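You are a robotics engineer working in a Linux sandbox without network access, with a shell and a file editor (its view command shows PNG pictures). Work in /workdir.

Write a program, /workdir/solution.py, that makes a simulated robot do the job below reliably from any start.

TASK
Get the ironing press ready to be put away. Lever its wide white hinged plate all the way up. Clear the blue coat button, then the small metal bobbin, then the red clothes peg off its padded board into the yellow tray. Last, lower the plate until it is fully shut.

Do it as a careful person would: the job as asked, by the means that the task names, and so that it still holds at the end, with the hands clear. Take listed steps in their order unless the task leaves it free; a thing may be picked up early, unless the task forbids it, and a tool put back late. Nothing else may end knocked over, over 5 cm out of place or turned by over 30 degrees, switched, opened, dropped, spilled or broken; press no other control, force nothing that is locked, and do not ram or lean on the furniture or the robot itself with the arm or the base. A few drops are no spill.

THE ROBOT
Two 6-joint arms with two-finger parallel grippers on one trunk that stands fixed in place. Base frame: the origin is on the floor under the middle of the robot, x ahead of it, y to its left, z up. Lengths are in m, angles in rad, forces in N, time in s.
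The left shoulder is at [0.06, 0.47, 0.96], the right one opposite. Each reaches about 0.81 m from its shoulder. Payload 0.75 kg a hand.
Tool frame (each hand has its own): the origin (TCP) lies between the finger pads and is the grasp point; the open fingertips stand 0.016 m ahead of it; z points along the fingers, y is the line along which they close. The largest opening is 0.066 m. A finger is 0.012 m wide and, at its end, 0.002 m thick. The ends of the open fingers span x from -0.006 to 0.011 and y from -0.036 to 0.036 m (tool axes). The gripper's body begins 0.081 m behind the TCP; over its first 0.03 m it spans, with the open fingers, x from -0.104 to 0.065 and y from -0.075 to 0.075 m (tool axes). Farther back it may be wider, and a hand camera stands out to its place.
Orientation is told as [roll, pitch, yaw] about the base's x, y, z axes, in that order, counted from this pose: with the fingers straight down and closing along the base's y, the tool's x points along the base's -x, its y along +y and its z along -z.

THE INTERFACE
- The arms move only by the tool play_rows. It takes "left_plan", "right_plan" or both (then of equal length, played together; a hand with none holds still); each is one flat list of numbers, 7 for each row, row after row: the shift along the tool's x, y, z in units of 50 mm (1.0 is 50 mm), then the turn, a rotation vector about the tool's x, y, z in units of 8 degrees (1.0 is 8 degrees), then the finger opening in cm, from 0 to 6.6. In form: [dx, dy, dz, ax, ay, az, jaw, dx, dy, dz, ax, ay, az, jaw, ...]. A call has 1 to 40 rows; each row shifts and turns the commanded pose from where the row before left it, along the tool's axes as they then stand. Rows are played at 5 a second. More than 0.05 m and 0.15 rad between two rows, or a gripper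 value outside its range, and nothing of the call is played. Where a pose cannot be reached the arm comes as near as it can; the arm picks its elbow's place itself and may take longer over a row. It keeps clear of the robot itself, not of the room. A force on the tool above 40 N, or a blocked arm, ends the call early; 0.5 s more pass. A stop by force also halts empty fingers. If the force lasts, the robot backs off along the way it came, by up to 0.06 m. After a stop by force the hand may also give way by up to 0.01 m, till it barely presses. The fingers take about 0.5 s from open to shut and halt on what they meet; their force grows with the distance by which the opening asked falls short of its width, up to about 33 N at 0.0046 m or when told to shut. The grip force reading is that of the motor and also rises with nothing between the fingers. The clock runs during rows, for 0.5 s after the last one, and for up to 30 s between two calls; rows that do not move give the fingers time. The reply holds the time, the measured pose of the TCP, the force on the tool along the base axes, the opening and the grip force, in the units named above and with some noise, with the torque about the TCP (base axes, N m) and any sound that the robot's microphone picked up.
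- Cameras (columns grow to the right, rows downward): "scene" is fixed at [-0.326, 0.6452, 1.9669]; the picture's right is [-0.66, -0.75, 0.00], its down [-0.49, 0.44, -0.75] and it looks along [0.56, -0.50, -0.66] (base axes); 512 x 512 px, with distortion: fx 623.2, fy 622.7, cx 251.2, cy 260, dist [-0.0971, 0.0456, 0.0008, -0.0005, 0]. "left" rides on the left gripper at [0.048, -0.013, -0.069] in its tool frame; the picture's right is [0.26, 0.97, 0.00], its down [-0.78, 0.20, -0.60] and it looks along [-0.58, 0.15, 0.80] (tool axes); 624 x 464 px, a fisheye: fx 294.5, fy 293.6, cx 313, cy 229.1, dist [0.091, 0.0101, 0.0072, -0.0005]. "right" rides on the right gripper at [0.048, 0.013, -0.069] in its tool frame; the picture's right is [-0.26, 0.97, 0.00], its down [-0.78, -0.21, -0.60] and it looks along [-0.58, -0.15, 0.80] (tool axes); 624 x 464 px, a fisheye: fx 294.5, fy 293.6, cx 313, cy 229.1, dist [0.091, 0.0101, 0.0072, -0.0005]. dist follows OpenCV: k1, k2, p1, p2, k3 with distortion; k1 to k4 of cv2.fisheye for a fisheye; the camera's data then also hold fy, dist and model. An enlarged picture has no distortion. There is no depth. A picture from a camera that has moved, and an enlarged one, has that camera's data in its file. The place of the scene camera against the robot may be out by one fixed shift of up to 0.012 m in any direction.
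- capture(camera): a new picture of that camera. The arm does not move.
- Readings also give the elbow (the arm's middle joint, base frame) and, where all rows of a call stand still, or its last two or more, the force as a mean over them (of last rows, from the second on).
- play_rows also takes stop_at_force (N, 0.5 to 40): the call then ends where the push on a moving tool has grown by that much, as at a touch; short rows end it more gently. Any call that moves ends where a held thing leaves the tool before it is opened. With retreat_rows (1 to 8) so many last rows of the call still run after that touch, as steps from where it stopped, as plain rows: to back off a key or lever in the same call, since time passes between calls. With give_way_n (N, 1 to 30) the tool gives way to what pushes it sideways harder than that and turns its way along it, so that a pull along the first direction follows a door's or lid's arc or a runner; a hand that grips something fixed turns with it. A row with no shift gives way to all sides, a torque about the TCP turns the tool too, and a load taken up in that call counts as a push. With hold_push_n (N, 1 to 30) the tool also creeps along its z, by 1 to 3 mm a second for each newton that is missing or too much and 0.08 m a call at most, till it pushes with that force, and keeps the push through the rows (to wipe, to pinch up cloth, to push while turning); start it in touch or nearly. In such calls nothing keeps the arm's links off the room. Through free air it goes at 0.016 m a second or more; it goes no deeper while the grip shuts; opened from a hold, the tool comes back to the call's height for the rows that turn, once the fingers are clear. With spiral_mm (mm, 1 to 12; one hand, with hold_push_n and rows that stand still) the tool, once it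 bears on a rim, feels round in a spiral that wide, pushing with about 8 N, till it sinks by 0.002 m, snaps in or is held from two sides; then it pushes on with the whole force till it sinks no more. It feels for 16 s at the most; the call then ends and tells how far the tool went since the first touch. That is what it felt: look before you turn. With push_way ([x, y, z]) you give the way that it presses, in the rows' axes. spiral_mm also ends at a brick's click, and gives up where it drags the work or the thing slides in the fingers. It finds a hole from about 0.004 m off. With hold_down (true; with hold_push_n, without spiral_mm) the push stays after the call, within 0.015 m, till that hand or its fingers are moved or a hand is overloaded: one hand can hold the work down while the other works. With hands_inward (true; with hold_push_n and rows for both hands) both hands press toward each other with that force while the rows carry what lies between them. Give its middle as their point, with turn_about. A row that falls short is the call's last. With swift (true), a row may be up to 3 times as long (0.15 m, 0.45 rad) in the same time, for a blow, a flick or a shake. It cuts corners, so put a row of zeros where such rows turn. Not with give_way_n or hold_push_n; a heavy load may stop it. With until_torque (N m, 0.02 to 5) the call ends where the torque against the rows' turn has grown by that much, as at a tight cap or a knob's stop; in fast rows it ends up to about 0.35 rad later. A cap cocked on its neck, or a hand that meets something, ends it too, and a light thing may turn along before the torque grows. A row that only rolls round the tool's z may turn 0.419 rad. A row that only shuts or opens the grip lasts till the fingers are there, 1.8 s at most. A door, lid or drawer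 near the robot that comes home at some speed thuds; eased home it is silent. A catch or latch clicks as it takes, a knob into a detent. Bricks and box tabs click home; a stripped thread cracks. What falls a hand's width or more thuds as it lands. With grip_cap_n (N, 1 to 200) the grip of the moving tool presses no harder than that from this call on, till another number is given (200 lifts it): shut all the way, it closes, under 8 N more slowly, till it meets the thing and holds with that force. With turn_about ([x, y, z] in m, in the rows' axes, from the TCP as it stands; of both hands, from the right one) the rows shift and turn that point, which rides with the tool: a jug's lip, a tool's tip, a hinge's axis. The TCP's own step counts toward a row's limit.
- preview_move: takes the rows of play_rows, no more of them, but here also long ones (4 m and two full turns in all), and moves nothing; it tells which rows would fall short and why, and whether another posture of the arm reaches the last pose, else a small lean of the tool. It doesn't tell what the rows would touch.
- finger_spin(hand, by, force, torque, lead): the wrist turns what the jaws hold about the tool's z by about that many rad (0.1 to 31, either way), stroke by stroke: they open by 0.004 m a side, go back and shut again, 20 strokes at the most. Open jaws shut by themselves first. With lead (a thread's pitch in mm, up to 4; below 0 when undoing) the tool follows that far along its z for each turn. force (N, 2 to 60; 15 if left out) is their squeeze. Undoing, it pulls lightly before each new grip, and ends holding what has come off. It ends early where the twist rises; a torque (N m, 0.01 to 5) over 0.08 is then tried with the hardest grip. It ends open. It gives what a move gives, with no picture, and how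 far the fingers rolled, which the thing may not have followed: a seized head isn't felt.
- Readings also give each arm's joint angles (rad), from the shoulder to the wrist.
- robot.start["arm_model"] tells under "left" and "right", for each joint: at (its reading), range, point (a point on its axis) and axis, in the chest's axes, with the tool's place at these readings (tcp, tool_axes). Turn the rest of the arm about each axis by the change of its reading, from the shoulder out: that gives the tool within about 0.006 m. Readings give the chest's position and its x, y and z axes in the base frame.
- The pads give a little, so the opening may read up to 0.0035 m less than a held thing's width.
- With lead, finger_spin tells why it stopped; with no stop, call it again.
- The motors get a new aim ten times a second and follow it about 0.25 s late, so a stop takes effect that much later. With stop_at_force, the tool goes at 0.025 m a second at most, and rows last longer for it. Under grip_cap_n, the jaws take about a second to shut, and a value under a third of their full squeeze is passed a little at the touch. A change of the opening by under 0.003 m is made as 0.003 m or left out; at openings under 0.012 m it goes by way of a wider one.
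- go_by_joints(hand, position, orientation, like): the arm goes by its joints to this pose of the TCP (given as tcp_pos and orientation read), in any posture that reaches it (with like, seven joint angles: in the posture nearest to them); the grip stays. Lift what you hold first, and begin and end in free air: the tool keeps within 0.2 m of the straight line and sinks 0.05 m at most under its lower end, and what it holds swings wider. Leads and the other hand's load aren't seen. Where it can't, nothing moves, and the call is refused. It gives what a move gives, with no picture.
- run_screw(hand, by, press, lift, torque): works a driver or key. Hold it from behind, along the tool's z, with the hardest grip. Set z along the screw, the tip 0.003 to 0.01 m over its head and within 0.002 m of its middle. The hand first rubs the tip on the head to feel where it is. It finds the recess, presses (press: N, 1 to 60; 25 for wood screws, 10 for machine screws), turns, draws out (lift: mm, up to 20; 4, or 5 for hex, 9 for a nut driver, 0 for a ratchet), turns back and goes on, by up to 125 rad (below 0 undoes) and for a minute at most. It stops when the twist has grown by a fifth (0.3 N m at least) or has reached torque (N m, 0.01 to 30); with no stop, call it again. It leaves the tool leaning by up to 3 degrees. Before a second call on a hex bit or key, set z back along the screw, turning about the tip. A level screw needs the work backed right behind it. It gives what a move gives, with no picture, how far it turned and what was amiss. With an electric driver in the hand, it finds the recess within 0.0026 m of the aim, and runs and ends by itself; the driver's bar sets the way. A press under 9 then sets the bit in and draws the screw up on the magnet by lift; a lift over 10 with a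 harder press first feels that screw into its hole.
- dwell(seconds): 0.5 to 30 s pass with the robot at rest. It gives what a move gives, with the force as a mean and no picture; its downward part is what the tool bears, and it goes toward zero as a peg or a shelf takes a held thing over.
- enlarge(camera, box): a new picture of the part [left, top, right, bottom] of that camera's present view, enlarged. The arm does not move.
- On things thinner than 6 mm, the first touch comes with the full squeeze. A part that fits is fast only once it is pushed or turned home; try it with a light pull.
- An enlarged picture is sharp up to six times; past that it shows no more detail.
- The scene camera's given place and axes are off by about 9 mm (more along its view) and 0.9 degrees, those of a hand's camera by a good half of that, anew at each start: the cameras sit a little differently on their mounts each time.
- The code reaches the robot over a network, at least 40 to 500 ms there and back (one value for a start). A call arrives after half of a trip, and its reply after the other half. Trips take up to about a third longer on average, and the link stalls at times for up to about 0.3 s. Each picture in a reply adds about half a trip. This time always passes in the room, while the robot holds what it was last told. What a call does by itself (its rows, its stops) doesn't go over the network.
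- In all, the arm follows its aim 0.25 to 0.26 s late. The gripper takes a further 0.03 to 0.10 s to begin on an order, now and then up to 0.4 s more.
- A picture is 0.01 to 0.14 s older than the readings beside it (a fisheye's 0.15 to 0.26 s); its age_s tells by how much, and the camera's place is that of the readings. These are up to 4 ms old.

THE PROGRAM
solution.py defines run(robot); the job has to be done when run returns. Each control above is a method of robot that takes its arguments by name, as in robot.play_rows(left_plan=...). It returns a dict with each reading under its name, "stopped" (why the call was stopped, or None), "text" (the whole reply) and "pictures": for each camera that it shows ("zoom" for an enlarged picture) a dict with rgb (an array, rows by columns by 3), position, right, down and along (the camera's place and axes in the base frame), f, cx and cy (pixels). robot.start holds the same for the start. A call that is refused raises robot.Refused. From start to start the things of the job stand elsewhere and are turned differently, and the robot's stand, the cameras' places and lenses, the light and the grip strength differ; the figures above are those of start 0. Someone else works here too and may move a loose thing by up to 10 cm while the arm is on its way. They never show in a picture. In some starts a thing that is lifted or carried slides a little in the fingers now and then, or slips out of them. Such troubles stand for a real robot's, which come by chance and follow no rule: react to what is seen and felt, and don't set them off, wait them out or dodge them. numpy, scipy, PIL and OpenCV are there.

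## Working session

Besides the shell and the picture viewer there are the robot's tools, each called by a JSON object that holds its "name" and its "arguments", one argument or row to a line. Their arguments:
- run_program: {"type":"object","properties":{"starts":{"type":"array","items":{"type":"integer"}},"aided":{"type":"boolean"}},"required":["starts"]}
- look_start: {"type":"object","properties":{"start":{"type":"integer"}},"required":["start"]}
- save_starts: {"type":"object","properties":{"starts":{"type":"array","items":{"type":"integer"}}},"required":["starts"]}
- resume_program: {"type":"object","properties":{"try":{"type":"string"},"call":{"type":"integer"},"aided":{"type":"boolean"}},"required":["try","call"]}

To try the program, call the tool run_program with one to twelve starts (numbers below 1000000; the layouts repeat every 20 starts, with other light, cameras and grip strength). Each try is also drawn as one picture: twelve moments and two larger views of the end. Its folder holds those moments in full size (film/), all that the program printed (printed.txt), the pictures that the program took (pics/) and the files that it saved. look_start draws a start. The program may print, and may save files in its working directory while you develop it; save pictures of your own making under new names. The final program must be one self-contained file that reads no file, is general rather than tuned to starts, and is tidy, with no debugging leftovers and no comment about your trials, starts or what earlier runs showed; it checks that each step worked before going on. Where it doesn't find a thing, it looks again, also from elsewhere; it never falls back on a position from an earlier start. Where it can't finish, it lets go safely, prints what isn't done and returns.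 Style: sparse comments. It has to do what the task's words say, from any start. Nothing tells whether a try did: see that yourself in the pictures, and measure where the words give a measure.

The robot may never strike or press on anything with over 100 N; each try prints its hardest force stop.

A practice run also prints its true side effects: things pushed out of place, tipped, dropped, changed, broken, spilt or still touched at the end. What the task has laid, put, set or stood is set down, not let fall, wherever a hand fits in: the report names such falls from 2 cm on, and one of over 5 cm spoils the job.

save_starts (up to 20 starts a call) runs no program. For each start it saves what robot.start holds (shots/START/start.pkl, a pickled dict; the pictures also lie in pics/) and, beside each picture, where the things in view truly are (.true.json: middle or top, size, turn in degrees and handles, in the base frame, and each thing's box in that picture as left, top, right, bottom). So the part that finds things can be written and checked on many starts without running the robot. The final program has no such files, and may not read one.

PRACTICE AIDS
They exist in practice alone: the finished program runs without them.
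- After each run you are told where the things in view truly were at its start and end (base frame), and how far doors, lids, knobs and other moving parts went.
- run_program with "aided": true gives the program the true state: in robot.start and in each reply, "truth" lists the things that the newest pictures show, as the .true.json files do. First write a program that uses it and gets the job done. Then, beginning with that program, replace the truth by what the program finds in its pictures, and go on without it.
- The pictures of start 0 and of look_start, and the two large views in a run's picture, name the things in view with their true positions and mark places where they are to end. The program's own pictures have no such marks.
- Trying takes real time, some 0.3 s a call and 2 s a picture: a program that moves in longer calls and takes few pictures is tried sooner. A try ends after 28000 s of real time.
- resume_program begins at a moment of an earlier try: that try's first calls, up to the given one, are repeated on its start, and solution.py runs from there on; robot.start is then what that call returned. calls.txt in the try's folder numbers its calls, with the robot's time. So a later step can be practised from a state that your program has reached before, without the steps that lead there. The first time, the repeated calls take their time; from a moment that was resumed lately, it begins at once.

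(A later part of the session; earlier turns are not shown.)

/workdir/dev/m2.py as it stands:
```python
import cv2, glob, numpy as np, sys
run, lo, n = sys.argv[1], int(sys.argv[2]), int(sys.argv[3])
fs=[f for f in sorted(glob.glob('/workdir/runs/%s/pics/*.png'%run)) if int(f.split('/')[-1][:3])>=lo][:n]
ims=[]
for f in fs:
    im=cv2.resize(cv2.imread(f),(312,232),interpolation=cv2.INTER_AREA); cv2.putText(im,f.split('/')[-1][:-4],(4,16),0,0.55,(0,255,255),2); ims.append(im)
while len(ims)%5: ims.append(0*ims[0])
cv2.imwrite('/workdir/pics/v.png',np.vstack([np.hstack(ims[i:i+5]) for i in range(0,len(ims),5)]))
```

{"name": "run_program", "arguments": {
  "starts": [88,89,90,91,92,93,94,95,96,97,98,99]
}}

```text
start 88: the program ran to its end; ended at 252 s after 151 calls; force stops 0; side effects: none; picture: runs/045_start88/film.png
truly, at the start (base frame, m): ironing press plate middle [0.59, -0.04, 0.998], turned to 25.0 degrees (shut 0.0, open 60.0); coat button middle [0.52, -0.02, 0.887], turned 90.0 degrees; battery tray middle [0.376, 0.127, 0.811], turned 91.0 degrees; empty bobbin middle [0.51, 0.06, 0.891], turned 90.0 degrees; clothes peg middle [0.495, 0.15, 0.89], turned 90.0 degrees; sewing machine stitch dial middle [0.548, 0.53, 1.0], turned to 0.0 degrees (shut 0.0, open 180.0); sewing machine handwheel middle [0.62, 0.468, 1.02], turned to 0.0 degrees (shut 0.0, open 360.0); red thread spool middle [0.64, 0.53, 1.106], turned 90.0 degrees; sewing machine run switch middle [0.547, 0.53, 0.905], turned to -0.0 degrees (shut 0.0, open 50.0); bobbin winder spindle middle [0.63, 0.65, 1.083], turned to 0.0 degrees (shut 0.0, open 360.0); sewing machine winder switch middle [0.62, 0.71, 1.093], turned to -0.0 degrees (shut 0.0, open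 50.0); sewing machine middle [0.595, 0.71, 0.97], turned -90.0 degrees
truly, at the end (base frame, m): ironing press plate middle [0.586, -0.04, 0.921], turned to -0.0 degrees (shut 0.0, open 60.0); coat button middle [0.397, 0.094, 0.806], turned 87.0 degrees; battery tray middle [0.372, 0.125, 0.811], turned 91.0 degrees; empty bobbin middle [0.393, 0.153, 0.81], turned 112.0 degrees; clothes peg middle [0.367, 0.125, 0.809], turned 88.0 degrees
truly, parts that move: ironing press plate turns from 0 (shut) to 60 (open) degrees: 25 at the start, -0 to 60 on the way, -0 at the end; sewing machine stitch dial turns from 0 (shut) to 180 (open) degrees: 0 at the start, 0 to 0 on the way, 0 at the end; sewing machine handwheel turns from 0 (shut) to 360 (open) degrees: 0 at the start, 0 to 0 on the way, 0 at the end; sewing machine run switch turns from 0 (shut) to 50 (open) degrees: -0 at the start, -0 to -0 on the way, -0 at the end; bobbin winder spindle turns from 0 (shut) to 360 (open) degrees: 0 at the start, 0 to 0 on the way, 0 at the end; sewing machine winder switch turns from 0 (shut) to 50 (open) degrees: -0 at the start, -0 to -0 on the way, -0 at the end; ironing press heat dial turns from 0 (shut) to 180 (open) degrees: 0 at the start, 0 to 0 on the way, 0 at the end; ironing press heating shoe turns from -2 (shut) to 2 (open) degrees: 0.7 at the start, 0 to 1.2 on the way, 0 at the end
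Done: the button, the bobbin and the peg are in the tray, and the press is shut.

start 89: the program ran to its end; ended at 256 s after 161 calls; force stops 0; side effects: none; picture: runs/045_start89/film.png
truly, at the start (base frame, m): ironing press plate middle [0.59, -0.04, 0.998], turned to 25.0 degrees (shut 0.0, open 60.0); coat button middle [0.52, -0.02, 0.887], turned 90.0 degrees; battery tray middle [0.371, 0.161, 0.811], turned -88.0 degrees; empty bobbin middle [0.51, 0.06, 0.891], turned 90.0 degrees; clothes peg middle [0.495, 0.15, 0.89], turned 90.0 degrees; sewing machine stitch dial middle [0.548, 0.53, 1.0], turned to 0.0 degrees (shut 0.0, open 180.0); sewing machine handwheel middle [0.62, 0.468, 1.02], turned to 0.0 degrees (shut 0.0, open 360.0); red thread spool middle [0.64, 0.53, 1.106], turned 90.0 degrees; sewing machine run switch middle [0.547, 0.53, 0.905], turned to -0.0 degrees (shut 0.0, open 50.0); bobbin winder spindle middle [0.63, 0.65, 1.083], turned to 0.0 degrees (shut 0.0, open 360.0); sewing machine winder switch middle [0.62, 0.71, 1.093], turned to -0.0 degrees (shut 0.0, open 50.0); sewing machine middle [0.595, 0.71, 0.97], turned -90.0 degrees
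truly, at the end (base frame, m): ironing press plate middle [0.586, -0.04, 0.921], turned to -0.0 degrees (shut 0.0, open 60.0); coat button middle [0.394, 0.13, 0.806], turned 89.0 degrees; battery tray middle [0.372, 0.16, 0.811], turned -88.0 degrees; empty bobbin middle [0.396, 0.188, 0.81], turned 117.0 degrees; clothes peg middle [0.364, 0.159, 0.809], turned 90.0 degrees
truly, parts that move: ironing press plate turns from 0 (shut) to 60 (open) degrees: 25 at the start, -0 to 60 on the way, -0 at the end; sewing machine stitch dial turns from 0 (shut) to 180 (open) degrees: 0 at the start, 0 to 0 on the way, 0 at the end; sewing machine handwheel turns from 0 (shut) to 360 (open) degrees: 0 at the start, 0 to 0 on the way, 0 at the end; sewing machine run switch turns from 0 (shut) to 50 (open) degrees: -0 at the start, -0 to -0 on the way, -0 at the end; bobbin winder spindle turns from 0 (shut) to 360 (open) degrees: 0 at the start, 0 to 0 on the way, 0 at the end; sewing machine winder switch turns from 0 (shut) to 50 (open) degrees: -0 at the start, -0 to -0 on the way, -0 at the end; ironing press heating shoe turns from -2 (shut) to 2 (open) degrees: 0.7 at the start, -0 to 1.2 on the way, -0 at the end; right sewing drawer slides from 0 (shut) to 320 (open) mm: 0 at the start, 0 to 0 on the way, 0 at the end
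Done: the button, the bobbin and the peg are in the tray, and the press is shut.

start 90: the program ran to its end; ended at 168 s after 103 calls; force stops 0; side effects: none; picture: runs/045_start90/film.png
truly, at the start (base frame, m): ironing press plate middle [0.59, 0.01, 0.998], turned to 25.0 degrees (shut 0.0, open 60.0); coat button middle [0.52, 0.03, 0.887], turned 90.0 degrees; battery tray middle [0.39, 0.21, 0.811], turned 90.0 degrees; empty bobbin middle [0.51, 0.11, 0.891], turned 90.0 degrees; clothes peg middle [0.495, 0.2, 0.89], turned 90.0 degrees; sewing machine stitch dial middle [0.548, 0.58, 1.0], turned to 0.0 degrees (shut 0.0, open 180.0); sewing machine handwheel middle [0.62, 0.518, 1.02], turned to 0.0 degrees (shut 0.0, open 360.0); red thread spool middle [0.64, 0.58, 1.106], turned 90.0 degrees; sewing machine run switch middle [0.547, 0.58, 0.905], turned to -0.0 degrees (shut 0.0, open 50.0); bobbin winder spindle middle [0.63, 0.7, 1.083], turned to 0.0 degrees (shut 0.0, open 360.0); sewing machine winder switch middle [0.62, 0.76, 1.093], turned to -0.0 degrees (shut 0.0, open 50.0)
truly, at the end (base frame, m): ironing press plate middle [0.648, 0.01, 1.086], turned to 59.8 degrees (shut 0.0, open 60.0); coat button middle [0.459, 0.073, 0.802], turned 106.0 degrees; battery tray middle [0.39, 0.21, 0.811], turned 90.0 degrees; empty bobbin middle [0.51, 0.11, 0.891], turned 90.0 degrees; clothes peg middle [0.495, 0.2, 0.89], turned 90.0 degrees; ironing press heating shoe middle [0.619, 0.01, 1.076], turned to 1.3 degrees (shut -2.0, open 2.0); sewing machine stitch dial middle [0.548, 0.58, 1.0], turned to 0.0 degrees (shut 0.0, open 180.0); ironing press heat dial middle [0.477, 0.14, 0.834], turned to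 0.0 degrees (shut 0.0, open 180.0); ironing press middle [0.62, 0.01, 0.875], turned -90.0 degrees; sewing machine handwheel middle [0.62, 0.518, 1.02], turned to 0.0 degrees (shut 0.0, open 360.0); sewing machine run switch middle [0.547, 0.58, 0.905], turned to -0.0 degrees (shut 0.0, open 50.0); right sewing drawer middle [0.506, 0.05, 0.684], slid to 0.0 (shut 0.0, open 0.32)
truly, parts that move: ironing press plate turns from 0 (shut) to 60 (open) degrees: 25 at the start, 24.5 to 60 on the way, 59.8 at the end; sewing machine stitch dial turns from 0 (shut) to 180 (open) degrees: 0 at the start, 0 to 0 on the way, 0 at the end; sewing machine handwheel turns from 0 (shut) to 360 (open) degrees: 0 at the start, 0 to 0 on the way, 0 at the end; sewing machine run switch turns from 0 (shut) to 50 (open) degrees: -0 at the start, -0 to -0 on the way, -0 at the end; bobbin winder spindle turns from 0 (shut) to 360 (open) degrees: 0 at the start, 0 to 0 on the way, 0 at the end; sewing machine winder switch turns from 0 (shut) to 50 (open) degrees: -0 at the start, -0 to -0 on the way, -0 at the end; ironing press heating shoe turns from -2 (shut) to 2 (open) degrees: 0.7 at the start, 0.5 to 1.5 on the way, 1.3 at the end; ironing press heat dial turns from 0 (shut) to 180 (open) degrees: 0 at the start, 0 to 0 on the way, 0 at the end
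The blue coat button slipped out of the fingers.
Stopped because the blue coat button was not found. Not done: put the blue coat button into the tray; put the metal bobbin into the tray; put the red clothes peg into the tray; shut the plate.

start 91: the program ran to its end; ended at 425 s after 237 calls; force stops 0; side effects: none; picture: runs/045_start91/film.png
truly, at the start (base frame, m): ironing press plate middle [0.54, -0.09, 0.998], turned to 25.0 degrees (shut 0.0, open 60.0); coat button middle [0.47, -0.07, 0.887], turned 90.0 degrees; battery tray middle [0.34, 0.11, 0.811], turned 90.0 degrees; empty bobbin middle [0.46, 0.01, 0.891], turned 90.0 degrees; clothes peg middle [0.445, 0.1, 0.89], turned 90.0 degrees; sewing machine stitch dial middle [0.498, 0.48, 1.0], turned to 0.0 degrees (shut 0.0, open 180.0); red thread spool middle [0.59, 0.48, 1.106], turned 90.0 degrees; sewing machine handwheel middle [0.57, 0.418, 1.02], turned to 0.0 degrees (shut 0.0, open 360.0); bobbin winder spindle middle [0.58, 0.6, 1.083], turned to 0.0 degrees (shut 0.0, open 360.0); sewing machine run switch middle [0.497, 0.48, 0.905], turned to -0.0 degrees (shut 0.0, open 50.0); sewing machine winder switch middle [0.57, 0.66, 1.093], turned to -0.0 degrees (shut 0.0, open 50.0); sewing machine middle [0.545, 0.66, 0.97], turned -90.0 degrees
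truly, at the end (base frame, m): ironing press plate middle [0.536, -0.09, 0.921], turned to -0.0 degrees (shut 0.0, open 60.0); coat button middle [0.36, 0.093, 0.806], turned 122.0 degrees; battery tray middle [0.344, 0.118, 0.811], turned 91.0 degrees; empty bobbin middle [0.358, 0.14, 0.81], turned 161.0 degrees; clothes peg middle [0.329, 0.121, 0.809], turned 88.0 degrees; sewing machine stitch dial middle [0.498, 0.48, 1.0], turned to 0.0 degrees (shut 0.0, open 180.0); sewing machine handwheel middle [0.57, 0.418, 1.02], turned to 0.0 degrees (shut 0.0, open 360.0)
truly, parts that move: ironing press plate turns from 0 (shut) to 60 (open) degrees: 25 at the start, -0 to 60 on the way, -0 at the end; sewing machine stitch dial turns from 0 (shut) to 180 (open) degrees: 0 at the start, 0 to 0 on the way, 0 at the end; sewing machine handwheel turns from 0 (shut) to 360 (open) degrees: 0 at the start, 0 to 0 on the way, 0 at the end; bobbin winder spindle turns from 0 (shut) to 360 (open) degrees: 0 at the start, 0 to 0 on the way, 0 at the end; sewing machine run switch turns from 0 (shut) to 50 (open) degrees: -0 at the start, -0 to -0 on the way, -0 at the end; sewing machine winder switch turns from 0 (shut) to 50 (open) degrees: -0 at the start, -0 to -0 on the way, -0 at the end; ironing press heating shoe turns from -2 (shut) to 2 (open) degrees: 0.7 at the start, 0 to 1.2 on the way, 0 at the end; right sewing drawer slides from 0 (shut) to 320 (open) mm: 0 at the start, 0 to 0 on the way, 0 at the end
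Done: the button, the bobbin and the peg are in the tray, and the press is shut.

start 92: the program ran to its end; ended at 275 s after 152 calls; force stops 0; side effects: none; picture: runs/045_start92/film.png
truly, at the start (base frame, m): ironing press plate middle [0.54, 0.01, 0.998], turned to 25.0 degrees (shut 0.0, open 60.0); coat button middle [0.47, 0.03, 0.887], turned 90.0 degrees; battery tray middle [0.34, 0.21, 0.811], turned 90.0 degrees; empty bobbin middle [0.46, 0.11, 0.891], turned 90.0 degrees; clothes peg middle [0.445, 0.2, 0.89], turned 90.0 degrees; sewing machine stitch dial middle [0.498, 0.58, 1.0], turned to 0.0 degrees (shut 0.0, open 180.0); sewing machine handwheel middle [0.57, 0.518, 1.02], turned to 0.0 degrees (shut 0.0, open 360.0); red thread spool middle [0.59, 0.58, 1.106], turned 90.0 degrees; sewing machine run switch middle [0.497, 0.58, 0.905], turned to -0.0 degrees (shut 0.0, open 50.0); sewing machine middle [0.545, 0.76, 0.97], turned -90.0 degrees
truly, at the end (base frame, m): ironing press plate middle [0.536, 0.01, 0.921], turned to -0.0 degrees (shut 0.0, open 60.0); coat button middle [0.357, 0.185, 0.806], turned 124.0 degrees; battery tray middle [0.334, 0.204, 0.811], turned 90.0 degrees; empty bobbin middle [0.357, 0.229, 0.81], turned 133.0 degrees; clothes peg middle [0.323, 0.203, 0.809], turned 92.0 degrees; ironing press heat dial middle [0.427, 0.14, 0.834], turned to 0.0 degrees (shut 0.0, open 180.0)
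truly, parts that move: ironing press plate turns from 0 (shut) to 60 (open) degrees: 25 at the start, -0 to 60 on the way, -0 at the end; sewing machine stitch dial turns from 0 (shut) to 180 (open) degrees: 0 at the start, 0 to 0 on the way, 0 at the end; sewing machine handwheel turns from 0 (shut) to 360 (open) degrees: 0 at the start, 0 to 0 on the way, 0 at the end; sewing machine run switch turns from 0 (shut) to 50 (open) degrees: -0 at the start, -0 to -0 on the way, -0 at the end; ironing press heating shoe turns from -2 (shut) to 2 (open) degrees: 0.7 at the start, 0 to 1.2 on the way, 0 at the end; ironing press heat dial turns from 0 (shut) to 180 (open) degrees: 0 at the start, 0 to 0 on the way, 0 at the end; right sewing drawer slides from 0 (shut) to 320 (open) mm: 0 at the start, 0 to 0 on the way, 0 at the end
Done: the button, the bobbin and the peg are in the tray, and the press is shut.

start 93: the program ran to its end; ended at 293 s after 165 calls; force stops 0; side effects: none; picture: runs/045_start93/film.png
truly, at the start (base frame, m): ironing press plate middle [0.54, -0.04, 0.998], turned to 25.0 degrees (shut 0.0, open 60.0); coat button middle [0.47, -0.02, 0.887], turned 90.0 degrees; battery tray middle [0.34, 0.16, 0.811], turned 90.0 degrees; empty bobbin middle [0.46, 0.06, 0.891], turned 90.0 degrees; clothes peg middle [0.445, 0.15, 0.89], turned 90.0 degrees; sewing machine stitch dial middle [0.498, 0.53, 1.0], turned to 0.0 degrees (shut 0.0, open 180.0); red thread spool middle [0.59, 0.53, 1.106], turned 90.0 degrees; sewing machine handwheel middle [0.57, 0.468, 1.02], turned to 0.0 degrees (shut 0.0, open 360.0); sewing machine run switch middle [0.497, 0.53, 0.905], turned to -0.0 degrees (shut 0.0, open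 50.0); bobbin winder spindle middle [0.58, 0.65, 1.083], turned to 0.0 degrees (shut 0.0, open 360.0); sewing machine middle [0.545, 0.71, 0.97], turned -90.0 degrees
truly, at the end (base frame, m): ironing press plate middle [0.536, -0.04, 0.921], turned to -0.0 degrees (shut 0.0, open 60.0); coat button middle [0.358, 0.14, 0.806], turned 117.0 degrees; battery tray middle [0.335, 0.164, 0.811], turned 90.0 degrees; empty bobbin middle [0.351, 0.192, 0.81], turned 156.0 degrees; clothes peg middle [0.323, 0.169, 0.809], turned 102.0 degrees; ironing press heat dial middle [0.427, 0.09, 0.834], turned to 0.0 degrees (shut 0.0, open 180.0)
truly, parts that move: ironing press plate turns from 0 (shut) to 60 (open) degrees: 25 at the start, -0 to 60 on the way, -0 at the end; sewing machine stitch dial turns from 0 (shut) to 180 (open) degrees: 0 at the start, 0 to 0 on the way, 0 at the end; sewing machine handwheel turns from 0 (shut) to 360 (open) degrees: 0 at the start, 0 to 0 on the way, 0 at the end; sewing machine run switch turns from 0 (shut) to 50 (open) degrees: -0 at the start, -0 to -0 on the way, -0 at the end; bobbin winder spindle turns from 0 (shut) to 360 (open) degrees: 0 at the start, 0 to 0 on the way, 0 at the end; ironing press heat dial turns from 0 (shut) to 180 (open) degrees: 0 at the start, 0 to 0 on the way, 0 at the end; ironing press heating shoe turns from -2 (shut) to 2 (open) degrees: 0.7 at the start, 0 to 1.2 on the way, 0 at the end; right sewing drawer slides from 0 (shut) to 320 (open) mm: 0 at the start, 0 to 0 on the way, 0 at the end
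Done: the button, the bobbin and the peg are in the tray, and the press is shut.

start 94: the program ran to its end; ended at 256 s after 154 calls; force stops 0; side effects: none; picture: runs/045_start94/film.png
truly, at the start (base frame, m): ironing press plate middle [0.54, -0.09, 0.998], turned to 25.0 degrees (shut 0.0, open 60.0); coat button middle [0.47, -0.07, 0.887], turned 90.0 degrees; battery tray middle [0.34, 0.11, 0.811], turned 90.0 degrees; empty bobbin middle [0.46, 0.01, 0.891], turned 90.0 degrees; clothes peg middle [0.445, 0.1, 0.89], turned 90.0 degrees; sewing machine stitch dial middle [0.498, 0.48, 1.0], turned to 0.0 degrees (shut 0.0, open 180.0); red thread spool middle [0.59, 0.48, 1.106], turned 90.0 degrees; sewing machine handwheel middle [0.57, 0.418, 1.02], turned to 0.0 degrees (shut 0.0, open 360.0); bobbin winder spindle middle [0.58, 0.6, 1.083], turned to 0.0 degrees (shut 0.0, open 360.0); sewing machine run switch middle [0.497, 0.48, 0.905], turned to -0.0 degrees (shut 0.0, open 50.0); sewing machine winder switch middle [0.57, 0.66, 1.093], turned to -0.0 degrees (shut 0.0, open 50.0); sewing machine middle [0.545, 0.66, 0.97], turned -90.0 degrees
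truly, at the end (base frame, m): ironing press plate middle [0.536, -0.09, 0.921], turned to -0.0 degrees (shut 0.0, open 60.0); coat button middle [0.361, 0.093, 0.806], turned 114.0 degrees; battery tray middle [0.34, 0.116, 0.811], turned 91.0 degrees; empty bobbin middle [0.358, 0.146, 0.81], turned 155.0 degrees; clothes peg middle [0.326, 0.124, 0.809], turned 100.0 degrees; sewing machine stitch dial middle [0.498, 0.48, 1.0], turned to 0.0 degrees (shut 0.0, open 180.0); sewing machine handwheel middle [0.57, 0.418, 1.02], turned to 0.0 degrees (shut 0.0, open 360.0); ironing press heating shoe middle [0.53, -0.09, 0.892], turned to 0.0 degrees (shut -2.0, open 2.0)
truly, parts that move: ironing press plate turns from 0 (shut) to 60 (open) degrees: 25 at the start, 0 to 60 on the way, -0 at the end; sewing machine stitch dial turns from 0 (shut) to 180 (open) degrees: 0 at the start, 0 to 0 on the way, 0 at the end; sewing machine handwheel turns from 0 (shut) to 360 (open) degrees: 0 at the start, 0 to 0 on the way, 0 at the end; bobbin winder spindle turns from 0 (shut) to 360 (open) degrees: 0 at the start, 0 to 0 on the way, 0 at the end; sewing machine run switch turns from 0 (shut) to 50 (open) degrees: -0 at the start, -0 to -0 on the way, -0 at the end; sewing machine winder switch turns from 0 (shut) to 50 (open) degrees: -0 at the start, -0 to -0 on the way, -0 at the end; ironing press heating shoe turns from -2 (shut) to 2 (open) degrees: 0.7 at the start, 0 to 1.2 on the way, 0 at the end; right sewing drawer slides from 0 (shut) to 320 (open) mm: 0 at the start, 0 to 0 on the way, 0 at the end
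Done: the button, the bobbin and the peg are in the tray, and the press is shut.

start 95: the program ran to its end; ended at 253 s after 145 calls; force stops 0; side effects: none; picture: runs/045_start95/film.png
truly, at the start (base frame, m): ironing press plate middle [0.54, 0.01, 0.998], turned to 25.0 degrees (shut 0.0, open 60.0); coat button middle [0.47, 0.03, 0.887], turned 90.0 degrees; battery tray middle [0.34, 0.21, 0.811], turned 90.0 degrees; empty bobbin middle [0.46, 0.11, 0.891], turned 90.0 degrees; clothes peg middle [0.445, 0.2, 0.89], turned 90.0 degrees; sewing machine stitch dial middle [0.498, 0.58, 1.0], turned to 0.0 degrees (shut 0.0, open 180.0); sewing machine handwheel middle [0.57, 0.518, 1.02], turned to 0.0 degrees (shut 0.0, open 360.0); red thread spool middle [0.59, 0.58, 1.106], turned 90.0 degrees; sewing machine run switch middle [0.497, 0.58, 0.905], turned to -0.0 degrees (shut 0.0, open 50.0); bobbin winder spindle middle [0.58, 0.7, 1.083], turned to 0.0 degrees (shut 0.0, open 360.0); sewing machine middle [0.545, 0.76, 0.97], turned -90.0 degrees
truly, at the end (base frame, m): ironing press plate middle [0.536, 0.01, 0.921], turned to -0.0 degrees (shut 0.0, open 60.0); coat button middle [0.363, 0.244, 0.806], turned 139.0 degrees; battery tray middle [0.34, 0.216, 0.811], turned 91.0 degrees; empty bobbin middle [0.364, 0.191, 0.81], turned 135.0 degrees; clothes peg middle [0.335, 0.208, 0.809], turned 107.0 degrees; ironing press heat dial middle [0.427, 0.14, 0.834], turned to 0.0 degrees (shut 0.0, open 180.0)
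truly, parts that move: ironing press plate turns from 0 (shut) to 60 (open) degrees: 25 at the start, -0 to 60 on the way, -0 at the end; sewing machine stitch dial turns from 0 (shut) to 180 (open) degrees: 0 at the start, 0 to 0 on the way, 0 at the end; sewing machine handwheel turns from 0 (shut) to 360 (open) degrees: 0 at the start, 0 to 0 on the way, 0 at the end; sewing machine run switch turns from 0 (shut) to 50 (open) degrees: -0 at the start, -0 to -0 on the way, -0 at the end; bobbin winder spindle turns from 0 (shut) to 360 (open) degrees: 0 at the start, 0 to 0 on the way, 0 at the end; ironing press heating shoe turns from -2 (shut) to 2 (open) degrees: 0.7 at the start, -0 to 1.2 on the way, -0 at the end; ironing press heat dial turns from 0 (shut) to 180 (open) degrees: 0 at the start, 0 to 0 on the way, 0 at the end; right sewing drawer slides from 0 (shut) to 320 (open) mm: 0 at the start, 0 to 0 on the way, 0 at the end
Done: the button, the bobbin and the peg are in the tray, and the press is shut.

start 96: the program ran to its end; ended at 233 s after 144 calls; force stops 0; side effects: none; picture: runs/045_start96/film.png
truly, at the start (base frame, m): ironing press plate middle [0.54, -0.04, 0.998], turned to 25.0 degrees (shut 0.0, open 60.0); coat button middle [0.47, -0.02, 0.887], turned 90.0 degrees; battery tray middle [0.34, 0.16, 0.811], turned 90.0 degrees; empty bobbin middle [0.46, 0.06, 0.891], turned 90.0 degrees; clothes peg middle [0.445, 0.15, 0.89], turned 90.0 degrees; sewing machine stitch dial middle [0.498, 0.53, 1.0], turned to 0.0 degrees (shut 0.0, open 180.0); red thread spool middle [0.59, 0.53, 1.106], turned 90.0 degrees; sewing machine handwheel middle [0.57, 0.468, 1.02], turned to 0.0 degrees (shut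 0.0, open 360.0); sewing machine run switch middle [0.497, 0.53, 0.905], turned to -0.0 degrees (shut 0.0, open 50.0); bobbin winder spindle middle [0.58, 0.65, 1.083], turned to 0.0 degrees (shut 0.0, open 360.0); sewing machine middle [0.545, 0.71, 0.97], turned -90.0 degrees
truly, at the end (base frame, m): ironing press plate middle [0.536, -0.04, 0.921], turned to -0.0 degrees (shut 0.0, open 60.0); coat button middle [0.365, 0.142, 0.806], turned 119.0 degrees; battery tray middle [0.341, 0.164, 0.811], turned 90.0 degrees; empty bobbin middle [0.362, 0.188, 0.81], turned 134.0 degrees; clothes peg middle [0.325, 0.169, 0.809], turned 89.0 degrees
truly, parts that move: ironing press plate turns from 0 (shut) to 60 (open) degrees: 25 at the start, -0 to 60 on the way, -0 at the end; sewing machine stitch dial turns from 0 (shut) to 180 (open) degrees: 0 at the start, 0 to 0 on the way, 0 at the end; sewing machine handwheel turns from 0 (shut) to 360 (open) degrees: 0 at the start, 0 to 0 on the way, 0 at the end; sewing machine run switch turns from 0 (shut) to 50 (open) degrees: -0 at the start, -0 to -0 on the way, -0 at the end; bobbin winder spindle turns from 0 (shut) to 360 (open) degrees: 0 at the start, 0 to 0 on the way, 0 at the end; ironing press heating shoe turns from -2 (shut) to 2 (open) degrees: 0.7 at the start, 0 to 1.2 on the way, 0 at the end; right sewing drawer slides from 0 (shut) to 320 (open) mm: 0 at the start, 0 to 0 on the way, 0 at the end; ironing press heat dial turns from 0 (shut) to 180 (open) degrees: 0 at the start, 0 to 0 on the way, 0 at the end
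Done: the button, the bobbin and the peg are in the tray, and the press is shut.

start 97: the program ran to its end; ended at 232 s after 146 calls; force stops 0; side effects: none; picture: runs/045_start97/film.png
truly, at the start (base frame, m): ironing press plate middle [0.54, -0.04, 0.998], turned to 25.0 degrees (shut 0.0, open 60.0); coat button middle [0.47, -0.02, 0.887], turned 90.0 degrees; battery tray middle [0.34, 0.16, 0.811], turned 90.0 degrees; empty bobbin middle [0.46, 0.06, 0.891], turned 90.0 degrees; clothes peg middle [0.445, 0.15, 0.89], turned 90.0 degrees; sewing machine stitch dial middle [0.498, 0.53, 1.0], turned to 0.0 degrees (shut 0.0, open 180.0); red thread spool middle [0.59, 0.53, 1.106], turned 90.0 degrees; sewing machine handwheel middle [0.57, 0.468, 1.02], turned to 0.0 degrees (shut 0.0, open 360.0); sewing machine run switch middle [0.497, 0.53, 0.905], turned to -0.0 degrees (shut 0.0, open 50.0); bobbin winder spindle middle [0.58, 0.65, 1.083], turned to 0.0 degrees (shut 0.0, open 360.0); sewing machine winder switch middle [0.57, 0.71, 1.093], turned to -0.0 degrees (shut 0.0, open 50.0); sewing machine middle [0.545, 0.71, 0.97], turned -90.0 degrees
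truly, at the end (base frame, m): ironing press plate middle [0.536, -0.04, 0.921], turned to -0.0 degrees (shut 0.0, open 60.0); coat button middle [0.357, 0.14, 0.806], turned 119.0 degrees; battery tray middle [0.338, 0.165, 0.811], turned 90.0 degrees; empty bobbin middle [0.36, 0.19, 0.81], turned 137.0 degrees; clothes peg middle [0.339, 0.165, 0.809], turned 176.0 degrees
truly, parts that move: ironing press plate turns from 0 (shut) to 60 (open) degrees: 25 at the start, -0 to 60 on the way, -0 at the end; sewing machine stitch dial turns from 0 (shut) to 180 (open) degrees: 0 at the start, 0 to 0 on the way, 0 at the end; sewing machine handwheel turns from 0 (shut) to 360 (open) degrees: 0 at the start, 0 to 0 on the way, 0 at the end; sewing machine run switch turns from 0 (shut) to 50 (open) degrees: -0 at the start, -0 to -0 on the way, -0 at the end; bobbin winder spindle turns from 0 (shut) to 360 (open) degrees: 0 at the start, 0 to 0 on the way, 0 at the end; sewing machine winder switch turns from 0 (shut) to 50 (open) degrees: -0 at the start, -0 to -0 on the way, -0 at the end; ironing press heating shoe turns from -2 (shut) to 2 (open) degrees: 0.7 at the start, -0 to 1.2 on the way, -0 at the end; right sewing drawer slides from 0 (shut) to 320 (open) mm: 0 at the start, 0 to 0 on the way, 0 at the end
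Done: the button, the bobbin and the peg are in the tray, and the press is shut.

start 98: the program ran to its end; ended at 303 s after 165 calls; force stops 0; side effects: none; picture: runs/045_start98/film.png
truly, at the start (base frame, m): ironing press plate middle [0.54, -0.04, 0.998], turned to 25.0 degrees (shut 0.0, open 60.0); coat button middle [0.47, -0.02, 0.887], turned 90.0 degrees; battery tray middle [0.34, 0.16, 0.811], turned 90.0 degrees; empty bobbin middle [0.46, 0.06, 0.891], turned 90.0 degrees; clothes peg middle [0.445, 0.15, 0.89], turned 90.0 degrees; sewing machine stitch dial middle [0.498, 0.53, 1.0], turned to 0.0 degrees (shut 0.0, open 180.0); red thread spool middle [0.59, 0.53, 1.106], turned 90.0 degrees; sewing machine handwheel middle [0.57, 0.468, 1.02], turned to 0.0 degrees (shut 0.0, open 360.0); sewing machine run switch middle [0.497, 0.53, 0.905], turned to -0.0 degrees (shut 0.0, open 50.0); bobbin winder spindle middle [0.58, 0.65, 1.083], turned to 0.0 degrees (shut 0.0, open 360.0); sewing machine winder switch middle [0.57, 0.71, 1.093], turned to -0.0 degrees (shut 0.0, open 50.0); sewing machine middle [0.545, 0.71, 0.97], turned -90.0 degrees
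truly, at the end (base frame, m): ironing press plate middle [0.536, -0.04, 0.921], turned to -0.0 degrees (shut 0.0, open 60.0); coat button middle [0.364, 0.143, 0.806], turned 134.0 degrees; battery tray middle [0.341, 0.159, 0.811], turned 90.0 degrees; empty bobbin middle [0.362, 0.189, 0.81], turned 122.0 degrees; clothes peg middle [0.332, 0.155, 0.809], turned 117.0 degrees; sewing machine handwheel middle [0.57, 0.468, 1.02], turned to 0.0 degrees (shut 0.0, open 360.0)
truly, parts that move: ironing press plate turns from 0 (shut) to 60 (open) degrees: 25 at the start, -0 to 60 on the way, -0 at the end; sewing machine stitch dial turns from 0 (shut) to 180 (open) degrees: 0 at the start, 0 to 0 on the way, 0 at the end; sewing machine handwheel turns from 0 (shut) to 360 (open) degrees: 0 at the start, 0 to 0 on the way, 0 at the end; sewing machine run switch turns from 0 (shut) to 50 (open) degrees: -0 at the start, -0 to -0 on the way, -0 at the end; bobbin winder spindle turns from 0 (shut) to 360 (open) degrees: 0 at the start, 0 to 0 on the way, 0 at the end; sewing machine winder switch turns from 0 (shut) to 50 (open) degrees: -0 at the start, -0 to -0 on the way, -0 at the end; ironing press heating shoe turns from -2 (shut) to 2 (open) degrees: 0.7 at the start, 0 to 1.2 on the way, 0 at the end; right sewing drawer slides from 0 (shut) to 320 (open) mm: 0 at the start, 0 to 0 on the way, 0 at the end
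Done: the button, the bobbin and the peg are in the tray, and the press is shut.

start 99: the program ran to its end; ended at 252 s after 150 calls; force stops 0; side effects: none; picture: runs/045_start99/film.png
truly, at the start (base frame, m): ironing press plate middle [0.54, -0.04, 0.998], turned to 25.0 degrees (shut 0.0, open 60.0); coat button middle [0.47, -0.02, 0.887], turned 90.0 degrees; battery tray middle [0.34, 0.16, 0.811], turned 90.0 degrees; empty bobbin middle [0.46, 0.06, 0.891], turned 90.0 degrees; clothes peg middle [0.445, 0.15, 0.89], turned 90.0 degrees; sewing machine stitch dial middle [0.498, 0.53, 1.0], turned to 0.0 degrees (shut 0.0, open 180.0); red thread spool middle [0.59, 0.53, 1.106], turned 90.0 degrees; sewing machine handwheel middle [0.57, 0.468, 1.02], turned to 0.0 degrees (shut 0.0, open 360.0); sewing machine run switch middle [0.497, 0.53, 0.905], turned to -0.0 degrees (shut 0.0, open 50.0); bobbin winder spindle middle [0.58, 0.65, 1.083], turned to 0.0 degrees (shut 0.0, open 360.0); sewing machine winder switch middle [0.57, 0.71, 1.093], turned to -0.0 degrees (shut 0.0, open 50.0); sewing machine middle [0.545, 0.71, 0.97], turned -90.0 degrees
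truly, at the end (base frame, m): ironing press plate middle [0.536, -0.04, 0.921], turned to -0.0 degrees (shut 0.0, open 60.0); coat button middle [0.359, 0.143, 0.806], turned 122.0 degrees; battery tray middle [0.339, 0.166, 0.811], turned 91.0 degrees; empty bobbin middle [0.361, 0.189, 0.81], turned 135.0 degrees; clothes peg middle [0.324, 0.168, 0.809], turned 90.0 degrees
truly, parts that move: ironing press plate turns from 0 (shut) to 60 (open) degrees: 25 at the start, -0 to 60 on the way, -0 at the end; sewing machine stitch dial turns from 0 (shut) to 180 (open) degrees: 0 at the start, 0 to 0 on the way, 0 at the end; sewing machine handwheel turns from 0 (shut) to 360 (open) degrees: 0 at the start, 0 to 0 on the way, 0 at the end; sewing machine run switch turns from 0 (shut) to 50 (open) degrees: -0 at the start, -0 to -0 on the way, -0 at the end; bobbin winder spindle turns from 0 (shut) to 360 (open) degrees: 0 at the start, 0 to 0 on the way, 0 at the end; sewing machine winder switch turns from 0 (shut) to 50 (open) degrees: -0 at the start, -0 to -0 on the way, -0 at the end; ironing press heat dial turns from 0 (shut) to 180 (open) degrees: 0 at the start, 0 to 0 on the way, 0 at the end; ironing press heating shoe turns from -2 (shut) to 2 (open) degrees: 0.7 at the start, 0 to 1.2 on the way, 0 at the end
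Done: the button, the bobbin and the peg are in the tray, and the press is shut.
```

```bash
cd /workdir; ls runs/045_start90/pics/*.png | sed 's/.*\///' | tr '\n' ' '; python dev/m2.py 045_start90 50 15; sed -n 40,104p runs/045_start90/calls.txt | tr '\n' ';'
```

```text
000_left.png 000_right.png 000_scene.png 002_left.png 005_right.png 008_right.png 015_left.png 028_left.png 030_left.png 032_left.png 040_left.png 049_left.png 051_left.png 054_left.png 056_left.png 058_left.png 061_left.png 063_left.png 071_left.png 074_left.png 080_left.png 087_left.png 095_left.png 107_left.png 110_left.png 112_left.png 116_left.png 118_left.png 120_left.png 123_left.png 126_right.png 40 69.5 s play_rows;41 69.7 s capture;42 71.5 s play_rows;43 71.6 s capture;44 73.4 s play_rows;45 73.6 s capture;46 75.4 s play_rows;47 75.5 s capture;48 77.3 s play_rows;49 77.4 s capture;50 79.2 s play_rows;51 79.4 s capture;52 80.6 s play_rows;53 82.0 s play_rows;54 83.7 s play_rows;55 85.6 s play_rows;56 90.0 s play_rows;57 90.2 s capture;58 92.5 s play_rows;59 94.7 s play_rows;60 94.9 s capture;61 99.3 s play_rows;62 100.3 s play_rows;63 101.4 s play_rows;64 102.5 s play_rows;65 102.6 s capture;66 103.8 s play_rows;67 104.9 s play_rows;68 106.0 s play_rows;69 107.2 s play_rows;70 109.5 s play_rows;71 109.6 s capture;72 111.0 s play_rows;73 112.1 s play_rows;74 113.1 s play_rows;75 114.2 s play_rows;76 116.9 s play_rows;77 117.1 s capture;78 119.7 s play_rows;79 120.9 s play_rows;80 123.4 s play_rows;81 128.6 s play_rows;82 129.5 s play_rows;83 130.9 s play_rows;84 132.8 s play_rows;85 135.0 s play_rows;86 137.3 s play_rows;87 137.4 s capture;88 141.0 s play_rows;89 141.2 s capture;90 145.1 s play_rows;91 145.3 s capture;92 147.9 s play_rows;93 150.3 s play_rows;94 150.5 s capture;95 153.8 s play_rows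;96 153.9 s capture;97 157.5 s play_rows;98 157.7 s capture;99 160.9 s play_rows;100 161.1 s capture;101 164.5 s play_rows;102 167.6 s play_rows;103 167.8 s capture;
```

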